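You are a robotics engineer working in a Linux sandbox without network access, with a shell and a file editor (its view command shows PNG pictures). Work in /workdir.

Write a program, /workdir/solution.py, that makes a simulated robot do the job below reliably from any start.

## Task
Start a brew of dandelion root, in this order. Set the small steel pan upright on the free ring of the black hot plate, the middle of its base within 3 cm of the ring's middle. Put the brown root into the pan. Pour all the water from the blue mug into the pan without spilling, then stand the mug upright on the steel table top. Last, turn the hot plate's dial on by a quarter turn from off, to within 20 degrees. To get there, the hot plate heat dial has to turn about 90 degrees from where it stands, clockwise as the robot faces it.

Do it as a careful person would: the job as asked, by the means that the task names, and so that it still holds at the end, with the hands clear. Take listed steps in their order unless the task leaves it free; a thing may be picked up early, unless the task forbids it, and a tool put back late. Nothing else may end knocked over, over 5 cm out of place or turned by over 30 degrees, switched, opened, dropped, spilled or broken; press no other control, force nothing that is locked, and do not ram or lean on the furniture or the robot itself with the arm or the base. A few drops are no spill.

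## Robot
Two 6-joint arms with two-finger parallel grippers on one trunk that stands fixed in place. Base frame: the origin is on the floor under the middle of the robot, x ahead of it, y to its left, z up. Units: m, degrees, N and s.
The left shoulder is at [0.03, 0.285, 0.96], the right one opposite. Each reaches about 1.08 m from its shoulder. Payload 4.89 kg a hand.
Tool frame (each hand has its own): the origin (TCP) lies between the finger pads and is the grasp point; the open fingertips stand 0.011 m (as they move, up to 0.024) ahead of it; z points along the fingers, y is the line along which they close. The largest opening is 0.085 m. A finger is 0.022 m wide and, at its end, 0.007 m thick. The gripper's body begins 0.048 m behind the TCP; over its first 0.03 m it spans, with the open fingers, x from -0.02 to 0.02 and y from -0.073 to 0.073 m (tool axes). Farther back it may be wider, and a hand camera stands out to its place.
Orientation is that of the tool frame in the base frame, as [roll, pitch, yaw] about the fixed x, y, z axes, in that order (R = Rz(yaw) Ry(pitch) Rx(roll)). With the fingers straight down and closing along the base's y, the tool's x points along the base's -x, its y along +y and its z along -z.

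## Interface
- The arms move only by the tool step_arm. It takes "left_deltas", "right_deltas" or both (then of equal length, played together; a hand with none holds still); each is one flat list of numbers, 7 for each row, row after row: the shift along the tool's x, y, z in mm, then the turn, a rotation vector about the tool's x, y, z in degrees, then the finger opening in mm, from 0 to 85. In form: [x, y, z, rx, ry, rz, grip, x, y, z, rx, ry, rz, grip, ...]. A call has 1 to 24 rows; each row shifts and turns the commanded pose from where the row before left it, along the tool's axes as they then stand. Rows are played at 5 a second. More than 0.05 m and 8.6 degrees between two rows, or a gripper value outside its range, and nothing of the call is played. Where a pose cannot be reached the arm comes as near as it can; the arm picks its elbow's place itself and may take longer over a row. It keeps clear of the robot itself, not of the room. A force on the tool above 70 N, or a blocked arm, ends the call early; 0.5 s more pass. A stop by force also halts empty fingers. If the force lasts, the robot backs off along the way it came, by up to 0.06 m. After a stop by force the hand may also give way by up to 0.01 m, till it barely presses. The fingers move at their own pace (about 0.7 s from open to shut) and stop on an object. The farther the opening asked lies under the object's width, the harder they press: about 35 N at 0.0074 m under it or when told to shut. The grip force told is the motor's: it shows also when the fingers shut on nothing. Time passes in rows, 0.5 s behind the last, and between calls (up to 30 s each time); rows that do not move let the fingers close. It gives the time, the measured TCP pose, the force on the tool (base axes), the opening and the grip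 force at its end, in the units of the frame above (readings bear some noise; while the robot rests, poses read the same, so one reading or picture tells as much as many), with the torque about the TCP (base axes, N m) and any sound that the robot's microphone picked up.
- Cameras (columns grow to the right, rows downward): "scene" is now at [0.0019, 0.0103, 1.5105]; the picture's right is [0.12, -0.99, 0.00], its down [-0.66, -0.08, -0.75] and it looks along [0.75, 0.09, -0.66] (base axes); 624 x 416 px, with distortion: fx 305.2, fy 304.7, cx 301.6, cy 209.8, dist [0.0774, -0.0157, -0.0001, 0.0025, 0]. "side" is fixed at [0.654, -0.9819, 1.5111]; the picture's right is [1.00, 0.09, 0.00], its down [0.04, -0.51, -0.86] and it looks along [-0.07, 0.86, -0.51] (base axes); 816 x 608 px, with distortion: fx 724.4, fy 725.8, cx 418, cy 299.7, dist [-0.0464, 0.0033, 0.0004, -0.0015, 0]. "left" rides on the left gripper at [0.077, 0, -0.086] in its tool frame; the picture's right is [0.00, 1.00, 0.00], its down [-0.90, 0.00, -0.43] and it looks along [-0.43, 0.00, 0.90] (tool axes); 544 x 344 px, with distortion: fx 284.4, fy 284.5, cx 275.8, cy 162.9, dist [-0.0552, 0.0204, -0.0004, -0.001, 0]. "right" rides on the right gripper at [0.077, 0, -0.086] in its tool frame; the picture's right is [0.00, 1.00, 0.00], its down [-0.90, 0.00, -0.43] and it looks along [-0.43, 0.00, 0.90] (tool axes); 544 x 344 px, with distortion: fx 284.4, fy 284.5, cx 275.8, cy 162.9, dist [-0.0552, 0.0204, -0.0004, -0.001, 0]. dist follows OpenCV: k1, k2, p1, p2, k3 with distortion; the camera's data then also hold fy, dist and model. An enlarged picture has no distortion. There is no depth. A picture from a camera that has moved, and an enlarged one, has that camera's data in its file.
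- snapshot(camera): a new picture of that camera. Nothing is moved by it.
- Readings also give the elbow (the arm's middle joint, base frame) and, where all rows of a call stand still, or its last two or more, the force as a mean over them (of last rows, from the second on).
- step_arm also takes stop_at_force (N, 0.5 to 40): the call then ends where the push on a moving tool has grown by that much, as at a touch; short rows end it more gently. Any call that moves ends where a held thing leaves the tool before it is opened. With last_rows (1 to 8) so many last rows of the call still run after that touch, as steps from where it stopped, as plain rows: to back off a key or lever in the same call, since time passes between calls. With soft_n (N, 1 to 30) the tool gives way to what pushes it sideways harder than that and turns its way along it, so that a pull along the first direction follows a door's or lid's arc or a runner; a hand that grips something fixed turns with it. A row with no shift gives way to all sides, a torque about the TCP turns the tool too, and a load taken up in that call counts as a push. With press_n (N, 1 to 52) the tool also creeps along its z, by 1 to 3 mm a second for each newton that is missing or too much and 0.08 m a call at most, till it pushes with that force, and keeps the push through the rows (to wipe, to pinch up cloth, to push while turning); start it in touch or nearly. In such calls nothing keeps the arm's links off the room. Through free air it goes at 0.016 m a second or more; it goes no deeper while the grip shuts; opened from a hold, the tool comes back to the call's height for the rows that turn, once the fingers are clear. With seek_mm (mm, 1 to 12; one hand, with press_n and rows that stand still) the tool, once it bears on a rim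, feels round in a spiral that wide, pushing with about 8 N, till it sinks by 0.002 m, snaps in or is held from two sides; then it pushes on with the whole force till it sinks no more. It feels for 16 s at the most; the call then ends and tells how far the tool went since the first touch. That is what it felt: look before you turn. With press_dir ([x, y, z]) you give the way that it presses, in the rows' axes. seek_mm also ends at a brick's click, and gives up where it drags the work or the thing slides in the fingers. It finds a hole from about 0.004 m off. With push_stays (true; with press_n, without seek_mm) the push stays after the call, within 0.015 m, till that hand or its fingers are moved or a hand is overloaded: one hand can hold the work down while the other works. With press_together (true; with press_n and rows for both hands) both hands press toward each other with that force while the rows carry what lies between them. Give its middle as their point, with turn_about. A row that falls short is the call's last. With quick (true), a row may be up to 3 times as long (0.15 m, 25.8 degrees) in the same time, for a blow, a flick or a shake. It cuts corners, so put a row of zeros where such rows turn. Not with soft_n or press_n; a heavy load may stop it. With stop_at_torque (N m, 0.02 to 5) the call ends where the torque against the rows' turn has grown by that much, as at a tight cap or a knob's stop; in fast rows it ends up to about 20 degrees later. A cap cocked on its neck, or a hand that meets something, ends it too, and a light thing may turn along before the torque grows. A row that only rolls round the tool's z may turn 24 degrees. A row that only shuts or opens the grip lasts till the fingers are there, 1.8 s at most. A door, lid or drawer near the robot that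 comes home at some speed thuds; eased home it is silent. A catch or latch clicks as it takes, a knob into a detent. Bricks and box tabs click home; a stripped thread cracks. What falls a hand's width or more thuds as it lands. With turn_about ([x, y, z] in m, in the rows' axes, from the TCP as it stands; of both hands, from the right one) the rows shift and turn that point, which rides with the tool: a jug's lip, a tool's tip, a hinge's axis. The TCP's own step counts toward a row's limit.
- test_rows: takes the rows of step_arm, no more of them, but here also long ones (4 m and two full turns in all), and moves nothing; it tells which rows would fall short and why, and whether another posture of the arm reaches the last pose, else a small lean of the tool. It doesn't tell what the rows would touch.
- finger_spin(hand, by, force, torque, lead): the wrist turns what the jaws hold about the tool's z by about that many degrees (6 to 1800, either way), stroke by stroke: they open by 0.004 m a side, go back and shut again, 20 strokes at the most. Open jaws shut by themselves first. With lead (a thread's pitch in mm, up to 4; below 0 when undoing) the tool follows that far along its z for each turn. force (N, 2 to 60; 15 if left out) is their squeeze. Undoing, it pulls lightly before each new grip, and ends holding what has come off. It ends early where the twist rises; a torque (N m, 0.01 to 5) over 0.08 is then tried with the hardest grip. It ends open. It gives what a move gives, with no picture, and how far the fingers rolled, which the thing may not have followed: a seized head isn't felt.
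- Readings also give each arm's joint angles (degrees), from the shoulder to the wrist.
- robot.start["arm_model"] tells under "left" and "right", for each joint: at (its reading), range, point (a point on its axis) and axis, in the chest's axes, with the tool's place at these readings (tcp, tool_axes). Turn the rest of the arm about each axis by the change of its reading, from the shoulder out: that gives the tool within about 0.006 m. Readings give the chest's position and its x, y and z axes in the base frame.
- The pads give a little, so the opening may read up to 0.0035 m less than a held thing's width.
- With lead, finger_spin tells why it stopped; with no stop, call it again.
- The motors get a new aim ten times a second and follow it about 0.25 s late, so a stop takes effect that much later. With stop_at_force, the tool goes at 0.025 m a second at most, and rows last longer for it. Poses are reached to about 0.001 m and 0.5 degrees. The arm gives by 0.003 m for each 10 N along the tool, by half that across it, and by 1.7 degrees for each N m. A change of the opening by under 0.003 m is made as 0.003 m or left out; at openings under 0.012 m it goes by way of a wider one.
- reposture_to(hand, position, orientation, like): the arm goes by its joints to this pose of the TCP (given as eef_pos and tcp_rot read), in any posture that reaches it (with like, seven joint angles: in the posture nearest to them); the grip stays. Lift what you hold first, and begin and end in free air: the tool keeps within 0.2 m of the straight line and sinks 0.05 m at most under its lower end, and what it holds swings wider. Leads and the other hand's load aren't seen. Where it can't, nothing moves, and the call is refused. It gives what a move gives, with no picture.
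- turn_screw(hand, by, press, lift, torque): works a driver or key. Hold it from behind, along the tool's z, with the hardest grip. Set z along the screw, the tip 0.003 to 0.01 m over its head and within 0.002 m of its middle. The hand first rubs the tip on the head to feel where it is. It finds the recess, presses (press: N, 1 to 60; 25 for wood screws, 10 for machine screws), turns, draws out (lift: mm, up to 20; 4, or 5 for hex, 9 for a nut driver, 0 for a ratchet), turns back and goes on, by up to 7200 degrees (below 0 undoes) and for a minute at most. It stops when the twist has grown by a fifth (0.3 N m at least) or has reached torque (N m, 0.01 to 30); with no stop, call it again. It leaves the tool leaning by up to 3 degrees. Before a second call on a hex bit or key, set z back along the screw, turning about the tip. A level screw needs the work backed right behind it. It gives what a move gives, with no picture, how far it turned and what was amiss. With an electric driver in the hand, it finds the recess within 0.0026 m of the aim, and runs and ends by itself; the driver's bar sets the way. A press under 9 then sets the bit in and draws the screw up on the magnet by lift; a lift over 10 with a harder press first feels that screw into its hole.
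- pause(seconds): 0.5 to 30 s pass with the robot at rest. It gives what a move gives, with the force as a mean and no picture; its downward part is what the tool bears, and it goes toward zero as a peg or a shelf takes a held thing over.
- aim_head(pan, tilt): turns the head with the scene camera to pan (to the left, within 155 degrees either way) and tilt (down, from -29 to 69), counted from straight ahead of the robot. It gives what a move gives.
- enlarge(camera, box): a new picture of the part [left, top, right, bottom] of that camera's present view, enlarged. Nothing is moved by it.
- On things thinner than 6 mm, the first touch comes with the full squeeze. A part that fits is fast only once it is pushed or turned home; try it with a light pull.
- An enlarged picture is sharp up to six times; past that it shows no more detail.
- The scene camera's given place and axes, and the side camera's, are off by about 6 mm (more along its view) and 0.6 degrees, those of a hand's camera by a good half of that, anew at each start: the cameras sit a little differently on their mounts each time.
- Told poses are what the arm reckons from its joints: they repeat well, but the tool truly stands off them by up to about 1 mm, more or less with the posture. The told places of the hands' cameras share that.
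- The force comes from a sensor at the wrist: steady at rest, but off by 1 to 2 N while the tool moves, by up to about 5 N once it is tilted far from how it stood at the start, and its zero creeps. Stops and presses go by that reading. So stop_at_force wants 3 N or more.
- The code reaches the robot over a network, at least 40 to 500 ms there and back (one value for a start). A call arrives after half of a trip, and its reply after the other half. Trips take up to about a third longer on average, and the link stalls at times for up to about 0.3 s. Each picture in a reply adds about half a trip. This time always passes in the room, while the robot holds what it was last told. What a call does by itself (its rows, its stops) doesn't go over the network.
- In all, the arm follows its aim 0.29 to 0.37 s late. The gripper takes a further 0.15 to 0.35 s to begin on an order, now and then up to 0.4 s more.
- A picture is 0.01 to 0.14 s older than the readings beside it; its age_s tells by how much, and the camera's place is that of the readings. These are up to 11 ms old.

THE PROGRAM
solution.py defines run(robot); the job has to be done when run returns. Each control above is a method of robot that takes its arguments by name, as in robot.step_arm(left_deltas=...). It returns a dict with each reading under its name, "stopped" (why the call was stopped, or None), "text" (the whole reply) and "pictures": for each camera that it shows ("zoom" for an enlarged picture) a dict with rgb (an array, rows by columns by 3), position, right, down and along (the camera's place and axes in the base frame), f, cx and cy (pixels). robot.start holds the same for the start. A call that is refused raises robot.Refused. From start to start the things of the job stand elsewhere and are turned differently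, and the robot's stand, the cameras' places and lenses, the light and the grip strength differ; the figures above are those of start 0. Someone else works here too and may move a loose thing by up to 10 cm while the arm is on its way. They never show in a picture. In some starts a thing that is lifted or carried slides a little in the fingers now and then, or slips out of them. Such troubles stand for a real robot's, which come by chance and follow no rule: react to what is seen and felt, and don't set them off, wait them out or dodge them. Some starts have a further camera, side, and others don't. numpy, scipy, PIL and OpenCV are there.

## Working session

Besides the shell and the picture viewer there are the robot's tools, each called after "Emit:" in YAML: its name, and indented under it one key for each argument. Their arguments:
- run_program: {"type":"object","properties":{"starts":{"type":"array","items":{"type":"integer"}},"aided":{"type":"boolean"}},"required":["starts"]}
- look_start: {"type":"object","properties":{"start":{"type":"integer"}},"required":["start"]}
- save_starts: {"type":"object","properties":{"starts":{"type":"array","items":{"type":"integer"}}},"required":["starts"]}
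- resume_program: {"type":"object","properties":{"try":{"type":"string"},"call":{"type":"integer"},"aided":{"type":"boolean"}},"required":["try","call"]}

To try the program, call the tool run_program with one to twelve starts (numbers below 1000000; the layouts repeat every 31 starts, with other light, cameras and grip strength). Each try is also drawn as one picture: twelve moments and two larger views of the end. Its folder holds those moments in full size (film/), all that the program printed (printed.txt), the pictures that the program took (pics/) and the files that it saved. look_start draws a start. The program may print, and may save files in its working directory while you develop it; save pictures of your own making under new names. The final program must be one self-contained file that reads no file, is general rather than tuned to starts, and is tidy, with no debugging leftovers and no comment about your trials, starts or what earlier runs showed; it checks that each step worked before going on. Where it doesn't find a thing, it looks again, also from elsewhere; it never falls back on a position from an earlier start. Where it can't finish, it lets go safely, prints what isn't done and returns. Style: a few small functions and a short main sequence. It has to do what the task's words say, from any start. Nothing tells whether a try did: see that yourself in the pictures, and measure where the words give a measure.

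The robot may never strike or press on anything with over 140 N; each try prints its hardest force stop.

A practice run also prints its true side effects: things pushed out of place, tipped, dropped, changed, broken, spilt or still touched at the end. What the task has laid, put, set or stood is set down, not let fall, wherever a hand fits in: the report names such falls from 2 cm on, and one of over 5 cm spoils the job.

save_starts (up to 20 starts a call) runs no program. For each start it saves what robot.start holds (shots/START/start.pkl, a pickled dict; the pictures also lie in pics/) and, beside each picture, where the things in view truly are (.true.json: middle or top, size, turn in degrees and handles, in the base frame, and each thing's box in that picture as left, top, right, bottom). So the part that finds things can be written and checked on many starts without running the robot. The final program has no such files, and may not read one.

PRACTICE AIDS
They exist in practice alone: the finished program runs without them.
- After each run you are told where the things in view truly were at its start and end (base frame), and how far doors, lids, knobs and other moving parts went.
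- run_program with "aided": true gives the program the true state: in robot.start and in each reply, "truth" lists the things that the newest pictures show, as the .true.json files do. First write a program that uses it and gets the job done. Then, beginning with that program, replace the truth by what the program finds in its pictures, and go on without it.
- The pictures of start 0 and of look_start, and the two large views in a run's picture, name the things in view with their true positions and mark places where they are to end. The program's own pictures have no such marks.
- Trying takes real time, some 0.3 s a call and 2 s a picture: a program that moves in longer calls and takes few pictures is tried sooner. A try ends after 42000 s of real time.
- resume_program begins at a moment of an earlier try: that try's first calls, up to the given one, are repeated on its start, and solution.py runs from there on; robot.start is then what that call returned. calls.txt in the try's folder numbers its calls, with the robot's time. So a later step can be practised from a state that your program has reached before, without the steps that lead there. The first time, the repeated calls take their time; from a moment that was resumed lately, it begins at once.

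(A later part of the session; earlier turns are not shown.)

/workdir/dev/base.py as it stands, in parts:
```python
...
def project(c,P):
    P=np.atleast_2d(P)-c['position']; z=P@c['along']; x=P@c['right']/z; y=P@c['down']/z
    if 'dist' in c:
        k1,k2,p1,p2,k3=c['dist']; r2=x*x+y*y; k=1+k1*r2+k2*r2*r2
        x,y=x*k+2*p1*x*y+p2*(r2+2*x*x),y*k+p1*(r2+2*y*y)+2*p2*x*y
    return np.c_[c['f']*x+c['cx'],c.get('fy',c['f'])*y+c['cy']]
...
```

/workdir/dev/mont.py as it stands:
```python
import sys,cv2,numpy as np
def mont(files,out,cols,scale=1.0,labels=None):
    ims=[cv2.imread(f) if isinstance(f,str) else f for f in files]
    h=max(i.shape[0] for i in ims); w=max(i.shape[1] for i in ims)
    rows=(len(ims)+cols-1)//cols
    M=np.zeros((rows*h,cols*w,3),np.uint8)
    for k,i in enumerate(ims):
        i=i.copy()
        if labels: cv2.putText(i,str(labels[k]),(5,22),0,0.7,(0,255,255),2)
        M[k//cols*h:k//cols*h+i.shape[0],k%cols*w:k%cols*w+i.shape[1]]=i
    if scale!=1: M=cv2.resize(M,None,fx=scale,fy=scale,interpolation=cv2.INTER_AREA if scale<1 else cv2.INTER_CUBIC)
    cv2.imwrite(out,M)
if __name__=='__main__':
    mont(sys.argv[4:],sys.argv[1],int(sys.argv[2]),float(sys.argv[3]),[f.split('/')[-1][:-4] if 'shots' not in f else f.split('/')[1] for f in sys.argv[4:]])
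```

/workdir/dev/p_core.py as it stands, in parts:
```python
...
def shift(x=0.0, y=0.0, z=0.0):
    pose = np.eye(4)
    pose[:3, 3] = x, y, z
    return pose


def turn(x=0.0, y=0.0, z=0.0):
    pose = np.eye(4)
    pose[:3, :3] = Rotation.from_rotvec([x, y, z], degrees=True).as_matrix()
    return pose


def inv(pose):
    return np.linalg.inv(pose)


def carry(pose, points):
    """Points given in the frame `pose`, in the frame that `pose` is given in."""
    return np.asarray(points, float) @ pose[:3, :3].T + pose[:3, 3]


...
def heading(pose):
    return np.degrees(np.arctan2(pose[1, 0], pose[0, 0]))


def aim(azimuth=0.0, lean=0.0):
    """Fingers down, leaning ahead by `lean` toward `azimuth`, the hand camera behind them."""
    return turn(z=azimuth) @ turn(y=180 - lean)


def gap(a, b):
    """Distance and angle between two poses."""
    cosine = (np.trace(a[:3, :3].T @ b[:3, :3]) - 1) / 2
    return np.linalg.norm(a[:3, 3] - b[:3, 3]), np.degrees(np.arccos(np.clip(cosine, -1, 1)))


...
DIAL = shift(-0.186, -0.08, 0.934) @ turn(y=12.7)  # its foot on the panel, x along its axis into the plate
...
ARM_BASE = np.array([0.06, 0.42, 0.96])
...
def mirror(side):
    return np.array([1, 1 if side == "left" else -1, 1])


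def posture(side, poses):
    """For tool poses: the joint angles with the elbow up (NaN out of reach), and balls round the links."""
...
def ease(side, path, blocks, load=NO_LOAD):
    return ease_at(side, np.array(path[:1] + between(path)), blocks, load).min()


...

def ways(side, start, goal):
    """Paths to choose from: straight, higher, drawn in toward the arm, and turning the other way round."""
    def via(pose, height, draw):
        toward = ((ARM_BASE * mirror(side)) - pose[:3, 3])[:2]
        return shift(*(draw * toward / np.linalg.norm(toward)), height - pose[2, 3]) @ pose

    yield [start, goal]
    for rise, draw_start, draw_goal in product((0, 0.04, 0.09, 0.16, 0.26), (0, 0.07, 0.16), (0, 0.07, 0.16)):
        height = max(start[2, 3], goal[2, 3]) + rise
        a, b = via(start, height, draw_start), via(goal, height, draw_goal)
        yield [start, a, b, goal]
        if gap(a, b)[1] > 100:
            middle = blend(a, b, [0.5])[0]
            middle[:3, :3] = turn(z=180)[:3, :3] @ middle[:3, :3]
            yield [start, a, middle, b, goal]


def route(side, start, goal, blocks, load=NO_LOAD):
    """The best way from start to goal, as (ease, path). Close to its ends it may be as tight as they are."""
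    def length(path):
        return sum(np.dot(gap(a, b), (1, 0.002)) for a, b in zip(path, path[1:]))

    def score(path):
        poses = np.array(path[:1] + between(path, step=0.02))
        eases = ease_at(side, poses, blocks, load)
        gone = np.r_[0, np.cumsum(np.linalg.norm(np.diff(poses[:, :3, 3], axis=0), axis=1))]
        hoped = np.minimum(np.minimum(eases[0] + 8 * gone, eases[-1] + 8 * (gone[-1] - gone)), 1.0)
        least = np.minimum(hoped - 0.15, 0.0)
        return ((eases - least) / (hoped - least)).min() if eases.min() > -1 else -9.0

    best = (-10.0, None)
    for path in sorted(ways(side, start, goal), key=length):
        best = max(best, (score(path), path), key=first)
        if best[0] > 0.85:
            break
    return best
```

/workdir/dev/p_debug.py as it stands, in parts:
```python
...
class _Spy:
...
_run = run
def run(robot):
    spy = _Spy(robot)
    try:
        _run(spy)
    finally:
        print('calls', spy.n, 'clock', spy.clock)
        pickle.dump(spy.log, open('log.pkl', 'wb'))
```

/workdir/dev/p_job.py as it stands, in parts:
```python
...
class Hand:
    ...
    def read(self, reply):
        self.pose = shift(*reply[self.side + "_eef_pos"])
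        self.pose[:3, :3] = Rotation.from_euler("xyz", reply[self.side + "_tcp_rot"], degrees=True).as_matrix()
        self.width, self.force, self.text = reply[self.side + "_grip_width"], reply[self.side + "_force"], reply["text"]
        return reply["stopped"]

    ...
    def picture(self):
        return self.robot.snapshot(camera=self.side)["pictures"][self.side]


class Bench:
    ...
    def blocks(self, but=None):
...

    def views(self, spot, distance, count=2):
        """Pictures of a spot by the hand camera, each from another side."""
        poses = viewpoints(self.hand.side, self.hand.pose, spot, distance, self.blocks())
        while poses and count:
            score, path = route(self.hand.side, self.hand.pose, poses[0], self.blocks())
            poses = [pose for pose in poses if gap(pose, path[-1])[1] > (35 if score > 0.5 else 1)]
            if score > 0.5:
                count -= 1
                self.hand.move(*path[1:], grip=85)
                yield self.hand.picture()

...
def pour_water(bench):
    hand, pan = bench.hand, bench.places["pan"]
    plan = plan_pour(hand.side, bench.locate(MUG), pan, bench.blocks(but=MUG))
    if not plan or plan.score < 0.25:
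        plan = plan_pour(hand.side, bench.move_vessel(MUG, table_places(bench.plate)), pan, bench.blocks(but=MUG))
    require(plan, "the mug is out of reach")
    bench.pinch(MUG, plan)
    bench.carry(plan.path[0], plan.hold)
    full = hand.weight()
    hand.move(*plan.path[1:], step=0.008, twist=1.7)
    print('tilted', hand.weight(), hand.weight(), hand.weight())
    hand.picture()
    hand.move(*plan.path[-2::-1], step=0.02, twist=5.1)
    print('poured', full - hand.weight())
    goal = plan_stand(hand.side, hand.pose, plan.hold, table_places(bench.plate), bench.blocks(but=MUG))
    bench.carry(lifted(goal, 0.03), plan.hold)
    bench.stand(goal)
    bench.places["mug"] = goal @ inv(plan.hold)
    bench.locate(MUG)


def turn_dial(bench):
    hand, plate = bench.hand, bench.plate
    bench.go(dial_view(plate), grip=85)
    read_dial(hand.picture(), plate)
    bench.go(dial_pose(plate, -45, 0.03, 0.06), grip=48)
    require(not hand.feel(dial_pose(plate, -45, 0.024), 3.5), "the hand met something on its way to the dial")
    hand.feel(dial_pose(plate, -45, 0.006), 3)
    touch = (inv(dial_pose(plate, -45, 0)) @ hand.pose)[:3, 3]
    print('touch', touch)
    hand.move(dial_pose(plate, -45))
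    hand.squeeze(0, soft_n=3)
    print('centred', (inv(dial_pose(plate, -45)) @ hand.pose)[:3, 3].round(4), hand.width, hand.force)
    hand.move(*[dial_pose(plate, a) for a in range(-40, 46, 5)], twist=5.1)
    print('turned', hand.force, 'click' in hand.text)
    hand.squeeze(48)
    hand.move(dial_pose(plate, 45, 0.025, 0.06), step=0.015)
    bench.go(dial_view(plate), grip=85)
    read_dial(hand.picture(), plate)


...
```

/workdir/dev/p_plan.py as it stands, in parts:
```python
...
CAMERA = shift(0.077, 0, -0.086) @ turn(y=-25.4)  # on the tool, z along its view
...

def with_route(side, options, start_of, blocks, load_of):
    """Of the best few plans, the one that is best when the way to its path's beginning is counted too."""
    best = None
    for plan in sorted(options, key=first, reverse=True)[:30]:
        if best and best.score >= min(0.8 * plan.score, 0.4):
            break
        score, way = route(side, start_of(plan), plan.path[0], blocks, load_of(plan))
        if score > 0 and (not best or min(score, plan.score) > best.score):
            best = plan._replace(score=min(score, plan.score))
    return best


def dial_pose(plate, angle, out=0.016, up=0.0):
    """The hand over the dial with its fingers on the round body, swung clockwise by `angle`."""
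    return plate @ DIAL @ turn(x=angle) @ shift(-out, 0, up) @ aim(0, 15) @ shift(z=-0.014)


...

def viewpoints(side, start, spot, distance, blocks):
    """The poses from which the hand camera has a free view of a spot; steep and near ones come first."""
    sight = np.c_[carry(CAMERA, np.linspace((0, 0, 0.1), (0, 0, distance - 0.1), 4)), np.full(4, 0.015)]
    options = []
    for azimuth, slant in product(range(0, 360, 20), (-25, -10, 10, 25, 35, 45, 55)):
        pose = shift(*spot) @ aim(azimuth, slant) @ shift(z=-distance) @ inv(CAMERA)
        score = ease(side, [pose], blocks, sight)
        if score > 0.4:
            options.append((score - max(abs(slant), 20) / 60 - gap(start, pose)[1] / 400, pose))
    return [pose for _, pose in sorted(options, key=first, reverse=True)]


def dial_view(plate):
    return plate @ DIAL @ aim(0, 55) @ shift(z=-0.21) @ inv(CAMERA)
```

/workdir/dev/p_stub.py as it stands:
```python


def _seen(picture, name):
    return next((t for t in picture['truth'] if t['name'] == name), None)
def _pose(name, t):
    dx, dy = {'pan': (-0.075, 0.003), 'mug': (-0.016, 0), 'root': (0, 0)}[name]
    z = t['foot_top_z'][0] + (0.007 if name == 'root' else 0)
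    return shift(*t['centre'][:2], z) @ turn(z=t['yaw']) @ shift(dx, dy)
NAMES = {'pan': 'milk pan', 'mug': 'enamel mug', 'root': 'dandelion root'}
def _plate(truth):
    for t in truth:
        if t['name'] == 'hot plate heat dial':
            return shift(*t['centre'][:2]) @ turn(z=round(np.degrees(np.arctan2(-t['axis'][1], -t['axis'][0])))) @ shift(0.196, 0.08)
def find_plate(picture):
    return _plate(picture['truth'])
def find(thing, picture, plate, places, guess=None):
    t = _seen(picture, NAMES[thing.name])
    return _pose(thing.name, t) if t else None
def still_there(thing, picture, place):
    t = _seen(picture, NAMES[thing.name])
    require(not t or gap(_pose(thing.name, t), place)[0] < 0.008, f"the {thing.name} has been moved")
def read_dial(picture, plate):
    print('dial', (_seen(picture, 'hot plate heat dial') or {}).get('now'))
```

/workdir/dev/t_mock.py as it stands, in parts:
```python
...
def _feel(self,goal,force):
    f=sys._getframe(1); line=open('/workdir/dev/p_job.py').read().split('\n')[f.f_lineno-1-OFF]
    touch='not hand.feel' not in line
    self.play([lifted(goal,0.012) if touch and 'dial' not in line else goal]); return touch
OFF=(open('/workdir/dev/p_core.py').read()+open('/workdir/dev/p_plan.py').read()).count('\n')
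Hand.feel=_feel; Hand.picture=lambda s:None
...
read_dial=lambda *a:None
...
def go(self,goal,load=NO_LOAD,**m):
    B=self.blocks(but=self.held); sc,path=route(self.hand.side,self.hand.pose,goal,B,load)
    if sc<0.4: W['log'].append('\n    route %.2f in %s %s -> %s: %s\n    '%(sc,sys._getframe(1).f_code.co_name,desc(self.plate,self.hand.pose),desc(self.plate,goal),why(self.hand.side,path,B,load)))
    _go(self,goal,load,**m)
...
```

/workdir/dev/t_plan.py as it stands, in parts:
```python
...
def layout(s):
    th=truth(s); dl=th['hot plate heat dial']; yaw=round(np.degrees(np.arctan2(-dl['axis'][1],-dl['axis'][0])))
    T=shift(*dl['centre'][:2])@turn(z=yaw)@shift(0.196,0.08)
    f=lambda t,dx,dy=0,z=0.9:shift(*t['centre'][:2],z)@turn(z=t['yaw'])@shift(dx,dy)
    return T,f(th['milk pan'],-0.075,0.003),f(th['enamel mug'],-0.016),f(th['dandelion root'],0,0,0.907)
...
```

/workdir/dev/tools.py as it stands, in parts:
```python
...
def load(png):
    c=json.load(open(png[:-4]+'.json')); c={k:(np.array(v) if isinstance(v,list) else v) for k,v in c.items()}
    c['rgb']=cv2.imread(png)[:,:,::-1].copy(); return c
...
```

```bash
cd /workdir; python3 - <<'EOF'
s=open('dev/p_core.py').read()
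a=s.index('def ways'); b=s.index('def route')
s=s[:a]+'''def ways(side, start, goal):
    """Paths to choose from: straight, higher, drawn in toward the arm, and untwisting the wrist half way."""
    def outward(pose):
        x, y, _ = pose[:3, 3] - ARM_BASE * mirror(side)
        return np.degrees(np.arctan2(y, x))

    def via(pose, height, draw):
        return shift(*carry(turn(z=outward(pose)), (-draw, 0, height - pose[2, 3]))) @ pose

    yield [start, goal]
    for rise, draw_start, draw_goal in product((0, 0.04, 0.09, 0.16, 0.26), (0, 0.07, 0.16), (0, 0.07, 0.16)):
        height = max(start[2, 3], goal[2, 3]) + rise
        a, b = via(start, height, draw_start), via(goal, height, draw_goal)
        yield [start, a, b, goal]
        for end in (a, b):
            middle = shift(*(a + b)[:3, 3] / 2)
            middle[:3, :3] = turn(z=outward(middle) + 90 - heading(end @ turn(z=90)))[:3, :3] @ end[:3, :3]
            yield [start, a, middle, b, goal]


'''+s[b:]
open('dev/p_core.py','w').write(s)
s=open('dev/p_plan.py').read()
s=s.replace("score - max(abs(slant), 20) / 60 - gap(start, pose)[1] / 400","score - max(slant, 25) / 90 - (25 - min(slant, 25)) / 150 - gap(start, pose)[1] / 600")
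open('dev/p_plan.py','w').write(s)
EOF
(python3 dev/t_mock.py $(seq 0 15) > /tmp/a.txt & python3 dev/t_mock.py $(seq 16 30) > /tmp/b.txt; wait); cat /tmp/a.txt /tmp/b.txt
```

```text
0 pan 0.79 mug 0.48 ok  rows 509 3s
1 pan 0.22 mug 0.64 ok  rows 456 3s
2 pan 0.48 mug 0.27 
    route 0.27 in carry az  82 ln 50 tl -7 -> az -36 ln 50 tl -7: joint4=135 spare 27 at 23/25; room 0.008 ball 36 block 0
     ok  rows 517 4s
3 pan 0.22 mug 0.38 
    route 0.38 in carry az  75 ln 57 tl -6 -> az -41 ln 57 tl -6: joint4=144 spare 18 at 21/23; room 0.011 ball 36 block 0
     ok  rows 513 5s
4 pan 0.42 mug 0.58 ok  rows 455 3s
5 pan 0.70 mug 0.64 ok  rows 473 2s
6 pan 0.90 mug 0.40 ok  rows 504 3s
7 pan 0.54 mug 0.83 mug 0.59 ok  rows 501 7s
8 pan 0.72 mug 0.28 ok  rows 501 7s
9 pan 0.26 mug 0.64 ok  rows 464 2s
10 pan 0.50 mug 0.44 ok  rows 483 3s
11 pan 0.81 mug 0.58 ok  rows 443 2s
12 pan 0.78 mug 0.55 ok  rows 451 3s
13 pan 0.90 mug 0.47 ok  rows 472 3s
14 pan 0.90 mug 0.64 
    route -9.00 in turn_dial az   5 ln -0 tl -0 -> az  -0 ln 17 tl  0: joint2=138 spare 18 at 10/11; room -0.068 ball 17 block 0
     
    route -9.00 in turn_dial az   5 ln -0 tl -0 -> az  -0 ln 17 tl  0: joint2=138 spare 18 at 11/12; room -0.070 ball 17 block 0
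     
    route -9.00 in turn_dial az   5 ln -0 tl -0 -> az  -0 ln 17 tl  0: joint2=138 spare 18 at 12/13; room -0.071 ball 17 block 0
     ['Not done: turn the dial.', 'Stopping, as that went wrong too often.', "there is no free way for the arm. I'll try again."] (0.12 0.30 180)(-0.25 0.56 -79)(-0.25 0.20 55) rows 380 5s
15 pan 0.32 mug 0.57 ok  rows 482 3s
16 pan 0.22 mug 0.31 
    route 0.31 in carry az  60 ln 57 tl -7 -> az -41 ln 57 tl -6: joint2=31 spare 17 at 22/24; room 0.009 ball 36 block 0
     ok  rows 467 5s
17 pan 0.45 mug 0.36 ok  rows 489 8s
18 pan 0.81 mug 0.51 
    route 0.39 in hover az-100 ln-35 tl  0 -> az  41 ln 33 tl  0: joint2=22 spare 8 at 9/20; room 0.018 ball 4 block 10
     mug 0.48 ok  rows 541 18s
19 pan 0.75 mug 0.27 
    route 0.39 in carry az  72 ln 50 tl -7 -> az -41 ln 50 tl -6: joint4=135 spare 27 at 21/23; room 0.012 ball 36 block 0
     ok  rows 454 4s
20 pan 0.32 mug 0.32 
    route 0.32 in carry az  55 ln 22 tl -6 -> az 168 ln 22 tl -6: joint5=-153 spare 15 at 16/21; room 0.010 ball 27 block 9
     mug 0.46 ok  rows 589 20s
21 pan 0.78 mug 0.40 mug 0.49 ok  rows 545 13s
22 pan 0.68 mug 0.53 ok  rows 496 5s
23 pan 0.43 mug 0.64 ok  rows 453 2s
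24 pan 0.73 mug 0.46 ok  rows 446 3s
25 pan 0.90 mug 0.39 ok  rows 497 3s
26 pan 0.22 mug 0.59 ok  rows 504 4s
27 pan 0.78 mug 0.62 ok  rows 548 3s
28 pan 0.22 mug 0.29 ok  rows 480 3s
29 pan 0.90 mug 0.50 
    route -9.00 in turn_dial az 105 ln -0 tl  0 -> az  -0 ln 17 tl  0: joint2=138 spare 18 at 14/15; room -0.056 ball 17 block 0
     
    route -9.00 in turn_dial az 105 ln -0 tl  0 -> az  -0 ln 17 tl  0: joint2=138 spare 18 at 14/15; room -0.057 ball 17 block 0
     ['Not done: turn the dial.', 'Stopping, as that went wrong too often.', "there is no free way for the arm. I'll try again."] (0.12 0.28 180)(-0.18 0.54 139)(-0.17 0.17 -179) rows 398 9s
30 pan 0.82 mug 0.29 ok  rows 470 4s
```

```bash
cd /workdir; python3 - <<'EOF'
s=open('dev/p_plan.py').read()
a=s.index('def with_route'); b=s.index('def dial_pose')
s=s[:a]+'''def with_route(side, options, start_of, blocks, load_of):
    """Of the best few plans, the one that is best when the way to its path's beginning is counted too."""
    best = None
    for plan in sorted(options, key=first, reverse=True)[:20]:
        if plan.score <= 0 or best and best.score >= 0.7 * plan.score:
            break
        score = plan.score * min(1.0, route(side, start_of(plan), plan.path[0], blocks, load_of(plan))[0] / 0.6)
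        if score > (best.score if best else 0):
            best = plan._replace(score=score)
    return best


'''+s[b:]
a=s.index('def viewpoints')
s=s[:a]+'''def viewpoints(side, start, spot, distance, blocks, facing):
    """The poses from which the hand camera has a free view of a spot; first those near, and looking along `facing`."""
    sight = np.c_[carry(CAMERA, np.linspace((0, 0, 0.1), (0, 0, distance - 0.1), 4)), np.full(4, 0.015)]
    options = []
    for azimuth, slant in product(range(0, 360, 15), (-25, -10, 10, 25, 35, 45, 55, 65)):
        camera = shift(*spot) @ aim(azimuth, slant) @ shift(z=-distance)
        pose, askew = camera @ inv(CAMERA), np.degrees(np.arccos(np.clip(camera[:3, 2] @ facing, -1, 1)))
        score = ease(side, [pose], blocks, sight)
        if score > 0.4 and askew < 56:
            options.append((score - max(askew, 25) / 90 - (25 - min(slant, 25)) / 150 - gap(start, pose)[1] / 600, pose))
    return [pose for _, pose in sorted(options, key=first, reverse=True)]
'''
open('dev/p_plan.py','w').write(s)
s=open('dev/p_job.py').read()
s=s.replace("def views(self, spot, distance, count=2):","def views(self, spot, distance, facing=(0, 0, -1), count=2):").replace("distance, self.blocks())\n        while","distance, self.blocks(), facing)\n        while")
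s=s.replace('''    bench.go(dial_view(plate), grip=85)
    read_dial(hand.picture(), plate)
''','''    read_dial(next(bench.views((plate @ DIAL)[:3, 3], 0.22, (plate @ DIAL)[:3, 0])), plate)
''').replace("plan.score < 0.25","plan.score < 0.3")
open('dev/p_job.py','w').write(s)
EOF
(python3 dev/t_mock.py 0 2 3 14 16 18 19 20 27 29 > /tmp/a.txt & python3 dev/t_mock.py $(seq 31 45) > /tmp/b.txt; wait); cat /tmp/a.txt /tmp/b.txt
```

```text
0 pan 0.79 mug 0.48 ok  rows 519 3s
2 pan 0.48 mug 0.30 ok  rows 523 7s
3 pan 0.22 mug 0.90 mug 0.58 ok  rows 588 8s
14 pan 0.90 mug 0.64 
    route -9.00 in turn_dial az  30 ln 30 tl  0 -> az  12 ln -4 tl-44: joint2=145 spare 11 at 4/9; room -0.075 ball 17 block 0
     ['Not done: turn the dial.', 'Stopping, as that went wrong too often.', "there is no free way for the arm. I'll try again."] (0.12 0.30 180)(-0.25 0.56 -79)(-0.25 0.20 55) rows 415 6s
16 pan 0.22 mug 0.79 mug 0.45 ok  rows 527 10s
18 pan 0.81 mug 0.51 mug 0.48 ok  rows 546 15s
19 pan 0.75 mug 0.50 
    route 0.35 in hover az-105 ln-35 tl -0 -> az  96 ln 10 tl  0: joint2=26 spare 12 at 18/32; room 0.011 ball 17 block 0
     mug 0.49 ok  rows 536 7s
20 pan 0.32 mug 0.30 mug 0.52 ok  rows 558 18s
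27 pan 0.78 mug 0.62 ok  rows 556 4s
29 pan 0.90 mug 0.48 
    route -9.00 in turn_dial az  45 ln 40 tl  0 -> az  12 ln -4 tl-44: joint2=148 spare 8 at 5/11; room -0.075 ball 17 block 0
     ['Not done: turn the dial.', 'Stopping, as that went wrong too often.', "there is no free way for the arm. I'll try again."] (0.12 0.28 180)(-0.18 0.54 139)(-0.17 0.17 -179) rows 428 9s
31 pan 0.78 mug 0.48 ok  rows 525 3s
32  ['Not done: set the pan on the ring; put the root into the pan; pour the water and stand the mug on the table; turn the dial.', 'Stopping, as that went wrong too often.', "the pan is out of reach. I'll try again."] (0.15 0.28 -160)(-0.17 0.37 89)(-0.16 0.24 77) rows 94 1s
33 pan 0.50 mug 0.42 mug 0.46 ok  rows 540 19s
34 pan 0.19 mug 0.54 ok  rows 532 5s
35 pan 0.79 mug 0.56 ok  rows 468 3s
36 pan 0.79 mug 0.64 ok  rows 434 4s
37 pan 0.89 mug 0.53 ok  rows 527 4s
38 pan 0.89 mug 0.83 mug 0.61 ok  rows 510 6s
39 pan 0.54 mug 0.60 mug 0.53 ok  rows 531 8s
40 pan 0.76 mug 0.57 ok  rows 472 3s
41 pan 0.60 mug 0.45 ok  rows 522 4s
42 pan 0.78 mug 0.57 ok  rows 447 3s
43 pan 0.43 mug 0.55 ok  rows 476 3s
44 pan 0.88 mug 0.36 ok  rows 470 5s
45 pan 0.91 mug 0.65 
    route -9.00 in turn_dial az  30 ln 30 tl  0 -> az  12 ln -4 tl-44: joint2=145 spare 11 at 4/9; room -0.075 ball 17 block 0
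     ['Not done: turn the dial.', 'Stopping, as that went wrong too often.', "there is no free way for the arm. I'll try again."] (0.12 0.31 -169)(-0.22 0.59 -68)(-0.23 0.24 51) rows 444 7s
```

```bash
cd /workdir; cat > /tmp/t.py <<'EOF'
import sys; sys.path.insert(0,'/workdir/dev')
from t_why import *
np.set_printoptions(precision=3,suppress=True,linewidth=150)
T,pan,mug,root=layout(14)
for P in [dial_pose(T,-45,0.03,0.06)]+[dial_pose(T,a) for a in(-45,-20,0,20,45)]+[dial_pose(T,45,0.03,0.06)]:
    j,l,r=posture('right',np.array([P])); print(j[0].round(0),l[0,1],l[0,2])
import pickle
d=pickle.load(open('shots/14/start.pkl','rb')); print(d['arm_model']['right']); print(list(d['pictures']))
EOF
python3 /tmp/t.py; ls shots/14/pics shots/29/pics; python3 dev/mont.py dev/m1.jpg 2 0.9 shots/14/pics/*side.png shots/29/pics/*side.png shots/14/pics/*scene.png shots/27/pics/*side.png
```

```text
[-34. -16. 136. 118. 134.   0.] [ 0.041 -0.245  1.369] [-0.035 -0.356  1.369]
[-42. -12. 144. 137. 133. -10.] [ 0.086 -0.263  1.376] [-0.004 -0.362  1.376]
[-59. -22. 141. 127. 108. -20.] [ 0.095 -0.217  1.355] [-0.02  -0.286  1.355]
[-75. -24. 138. 116.  89. -30.] [ 0.143 -0.216  1.347] [ 0.014 -0.251  1.347]
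[-89. -22. 135. 102.  74. -40.] [ 0.19  -0.259  1.355] [ 0.056 -0.262  1.355]
[-101.  -12.  132.   85.   62.  -54.] [ 0.209 -0.357  1.375] [ 0.077 -0.332  1.375]
[-105.  -12.  124.   75.   65.  -57.] [ 0.212 -0.371  1.376] [ 0.083 -0.336  1.376]
{'at': [-37.42, -3.61, 0.0, 79.31, 75.76, 90.01, -37.44], 'range': [[-170.0, 170.0], [-95.0, 112.0], [0.0, 0.0], [2.0, 164.0], [-66.0, 273.0], [-170.0, 170.0], [-175.0, 175.0]], 'point': [[0.06, -0.42, 0.0], [0.1439, -0.3104, 0.0], [0.1439, -0.3104, 0.0], [0.043, -0.3982, 0.4242], [0.3447, -0.629, 0.5209], [0.4219, -0.5282, 0.5209], [0.5014, -0.589, 0.421]], 'axis': [[0.0, 0.0, 1.0], [0.6076, 0.7942, 0.0], [0.0, 0.0, 0.0], [0.6076, 0.7942, 0.0], [-0.6076, -0.7942, 0.0], [-0.7942, 0.6076, -0.001], [0.0006, -0.0008, -1.0]], 'slides': [False, False, False, False, False, False, False], 'tcp': [0.5015, -0.5891, 0.279], 'tool_axes': [[-1.0, -0.0005, -0.0006], [-0.0005, 1.0, -0.0008], [0.0006, -0.0008, -1.0]]}
['scene', 'right', 'left', 'side']
shots/14/pics:
000_left.json
000_left.png
000_left.true.json
000_right.json
000_right.png
000_right.true.json
000_scene.json
000_scene.png
000_scene.true.json
000_side.json
000_side.png
000_side.true.json

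shots/29/pics:
000_left.json
000_left.png
000_left.true.json
000_right.json
000_right.png
000_right.true.json
000_scene.json
000_scene.png
000_scene.true.json
000_side.json
000_side.png
000_side.true.json
```

View /workdir/dev/m1.jpg

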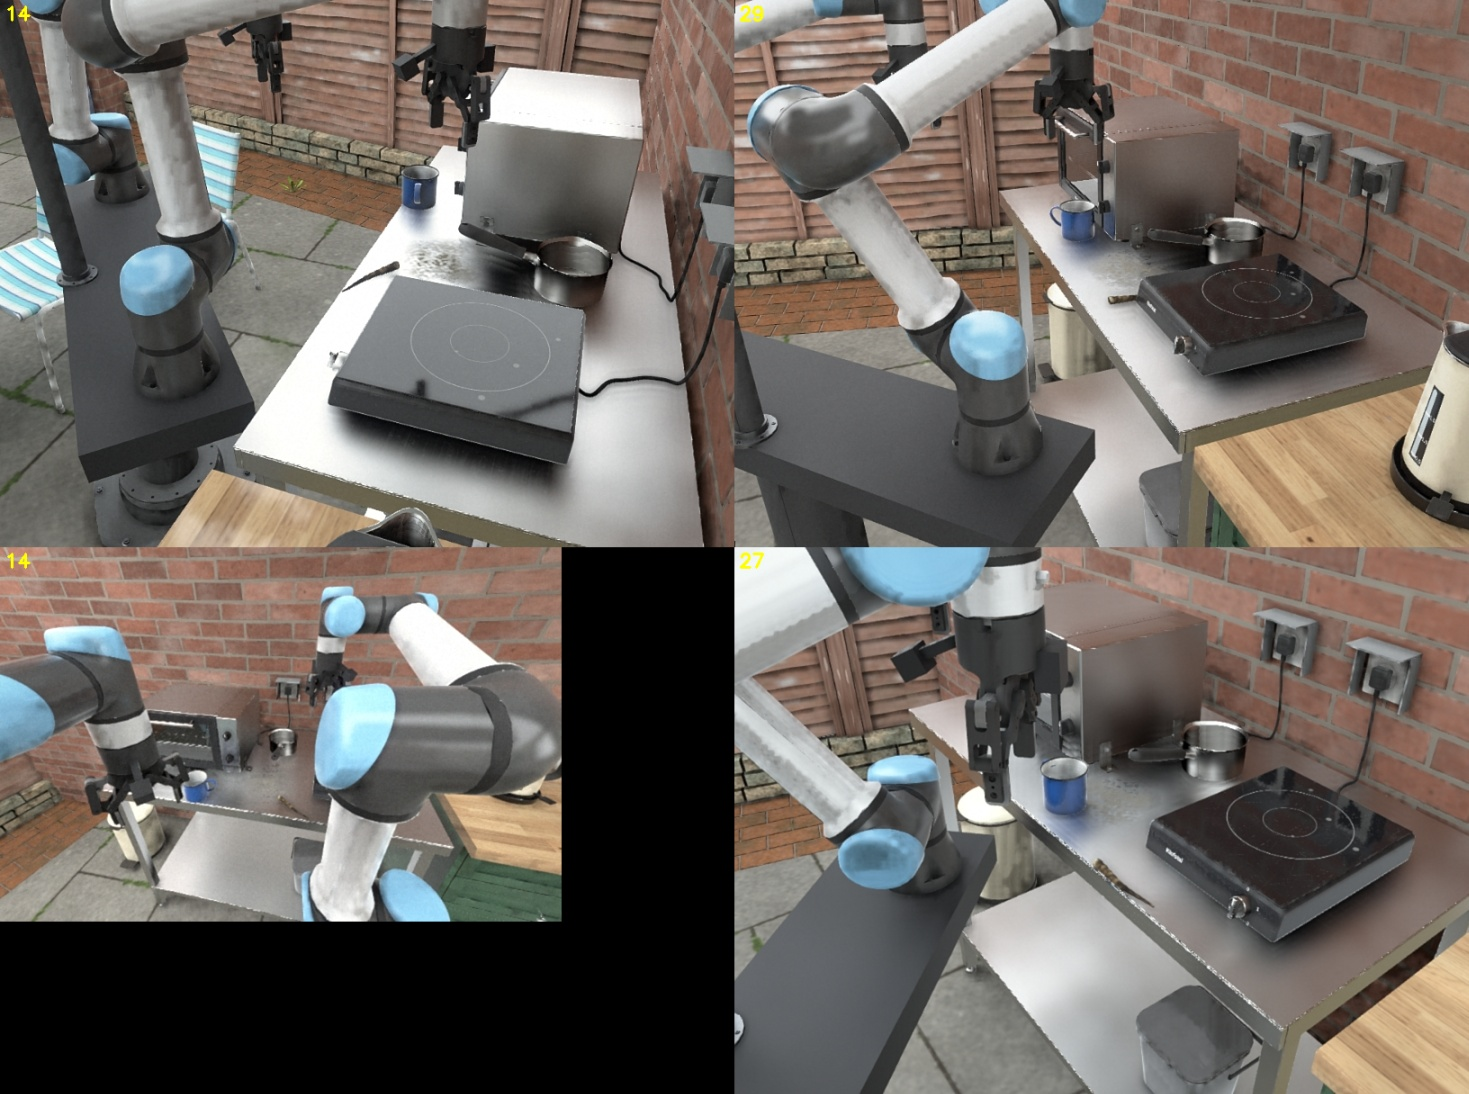

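```bash
cd /workdir; cat > /tmp/t.py <<'EOF'
import sys; sys.path.insert(0,'/workdir/dev')
from tools import *
out=[]
for s in (14,29,0,12):
    c=load(f'shots/{s}/pics/000_side.png'); im=c['rgb'][:,:,::-1].copy()
    def box(xs,ys,zs,col):
        P=np.array([(x,y,z) for x in xs for y in ys for z in zs])
        for i in range(8):
            for j in range(i):
                if bin(i^j).count('1')==1:
                    Q=np.linspace(P[i],P[j],30); ok=((Q-c['position'])@c['along'])>0.3
                    u=project(c,Q[ok]); u=u[(np.abs(u-400)<700).all(1)]
                    if len(u)>1: cv2.polylines(im,[u.astype('i4')],False,col,1)
    box((-0.11,-0.03),(-0.04,0.04),(0.8,1.45),(0,255,0)); box((-0.12,0.18),(-0.56,0.56),(0.79,0.8),(0,255,255)); box((-0.11,0.05),(-0.08,0.08),(1.43,1.58),(0,0,255))
    out.append(im)
mont(out,'dev/m1.jpg',2,0.8)
EOF
python3 /tmp/t.py
```

```text
(no output)
```

View /workdir/dev/m1.jpg

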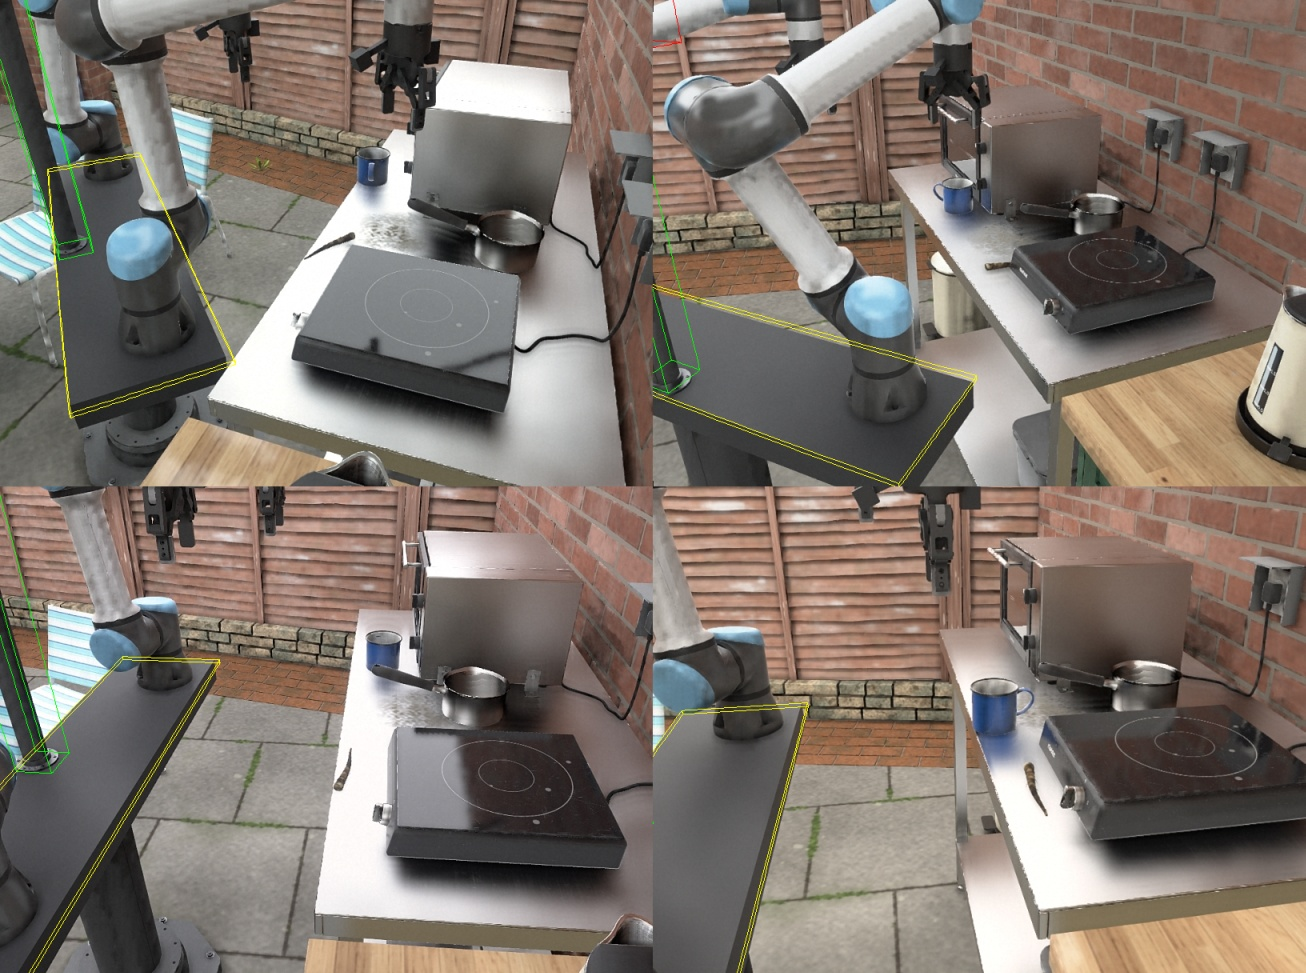

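```bash
cd /workdir; python3 - <<'EOF'
s=open('dev/p_core.py').read()
a=s.index('TRUNK = '); b=s.index('DIAL = ')
s=s[:a]+'''TRUNK = [((-0.11, -0.03), (-0.04, 0.04), (0.8, 1.45)), ((-0.11, 0.06), (-0.08, 0.08), (1.42, 1.6)),  # mast, head
         ((-0.12, 0.18), (-0.56, 0.56), (0.0, 0.8)),                                                  # beam
         ((-0.04, 0.16), (0.32, 0.52), (0.8, 1.03)), ((-0.04, 0.16), (-0.52, -0.32), (0.8, 1.03))]   # shoulders
'''+s[b:]
s=s.replace("product((0, 0.04, 0.09, 0.16, 0.26), (0, 0.07, 0.16), (0, 0.07, 0.16))","product((0, 0.04, 0.09, 0.16, 0.26), *[(0, 0.07, 0.16, -0.07)] * 2)")
open('dev/p_core.py','w').write(s)
EOF
(python3 dev/t_mock.py $(seq 0 15) > /tmp/a.txt & python3 dev/t_mock.py $(seq 16 30) > /tmp/b.txt; wait); cat /tmp/a.txt /tmp/b.txt
```

```text
0 pan 0.79 mug 0.52 ok  rows 485 3s
1 pan 0.22 mug 0.64 ok  rows 467 4s
2 pan 0.48 mug 0.47 ok  rows 515 5s
3 pan 0.22 mug 0.56 ok  rows 542 6s
4 pan 0.42 mug 0.58 ok  rows 455 4s
5 pan 0.70 mug 0.64 ok  rows 474 4s
6 pan 0.90 mug 0.52 ok  rows 481 4s
7 pan 0.39 
    route 0.33 in carry az  -0 ln 33 tl -7 -> az  60 ln 33 tl -6: joint2=31 spare 17 at 0/17; room 0.006 ball 18 block 7
     mug 0.59 ok  rows 451 5s
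8 pan 0.72 mug 0.44 ok  rows 474 4s
9 pan 0.26 mug 0.64 ok  rows 470 3s
10 pan 0.50 mug 0.51 ok  rows 478 4s
11 pan 0.81 mug 0.58 ok  rows 452 4s
12 pan 0.78 mug 0.64 ok  rows 452 4s
13 pan 0.90 mug 0.53 ok  rows 460 4s
14 pan 0.90 mug 0.68 ok  rows 436 5s
15 pan 0.32 mug 0.68 ok  rows 492 3s
16 pan 0.22 mug 0.45 ok  rows 458 4s
17 pan 0.45 mug 0.65 ok  rows 494 3s
18 pan 0.81 mug 0.34 ok  rows 524 4s
19 pan 0.75 mug 0.50 ok  rows 452 4s
20 pan 0.32 mug 0.35 ok  rows 494 4s
21 pan 0.78 mug 0.50 ok  rows 522 5s
22 pan 0.68 mug 0.56 ok  rows 483 4s
23 pan 0.43 mug 0.64 ok  rows 455 4s
24 pan 0.78 mug 0.65 ok  rows 455 5s
25 pan 0.90 mug 0.52 ok  rows 538 4s
26 pan 0.22 mug 0.59 ok  rows 510 6s
27 pan 0.78 mug 0.62 ok  rows 551 4s
28 pan 0.16 mug 0.46 ok  rows 475 5s
29 pan 0.90 mug 0.54 ok  rows 434 8s
30 pan 0.82 mug 0.50 ok  rows 467 3s
```

```bash
cd /workdir; python3 - <<'EOF'
s=open('dev/p_debug.py').read()
s=s.replace('''    spy = _Spy(robot)
    try:
        _run(spy)
    finally:
        print('calls', spy.n, 'clock', spy.clock)
''','''    spy, out = _Spy(robot), sys.stdout
    sys.stdout = open('debug.txt', 'w')
    try:
        _run(spy)
    finally:
        print('calls', spy.n, 'clock', spy.clock)
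        sys.stdout.close(); sys.stdout = out
        print(''.join(l for l in open('debug.txt') if 'again' in l or 'Stopping' in l or 'Not done' in l or 'STOP' in l)[:900], end='')
''')
open('dev/p_debug.py','w').write(s)
EOF
cat dev/p_core.py dev/p_plan.py dev/p_stub.py dev/p_job.py dev/p_debug.py > solution.py; python3 -c "import solution"; ls runs/009_start1 runs/009_start1/pics | head -30
```

```text
runs/009_start1:
calls.txt
film
film.png
log.pkl
pics
printed.txt
solution.py

runs/009_start1/pics:
000_left.json
000_left.png
000_right.json
000_right.png
000_scene.json
000_scene.png
000_side.json
000_side.png
005_zoom.json
005_zoom.png
008_right.json
008_right.png
010_right.json
010_right.png
012_right.json
012_right.png
016_right.json
016_right.png
021_right.json
021_right.png
```

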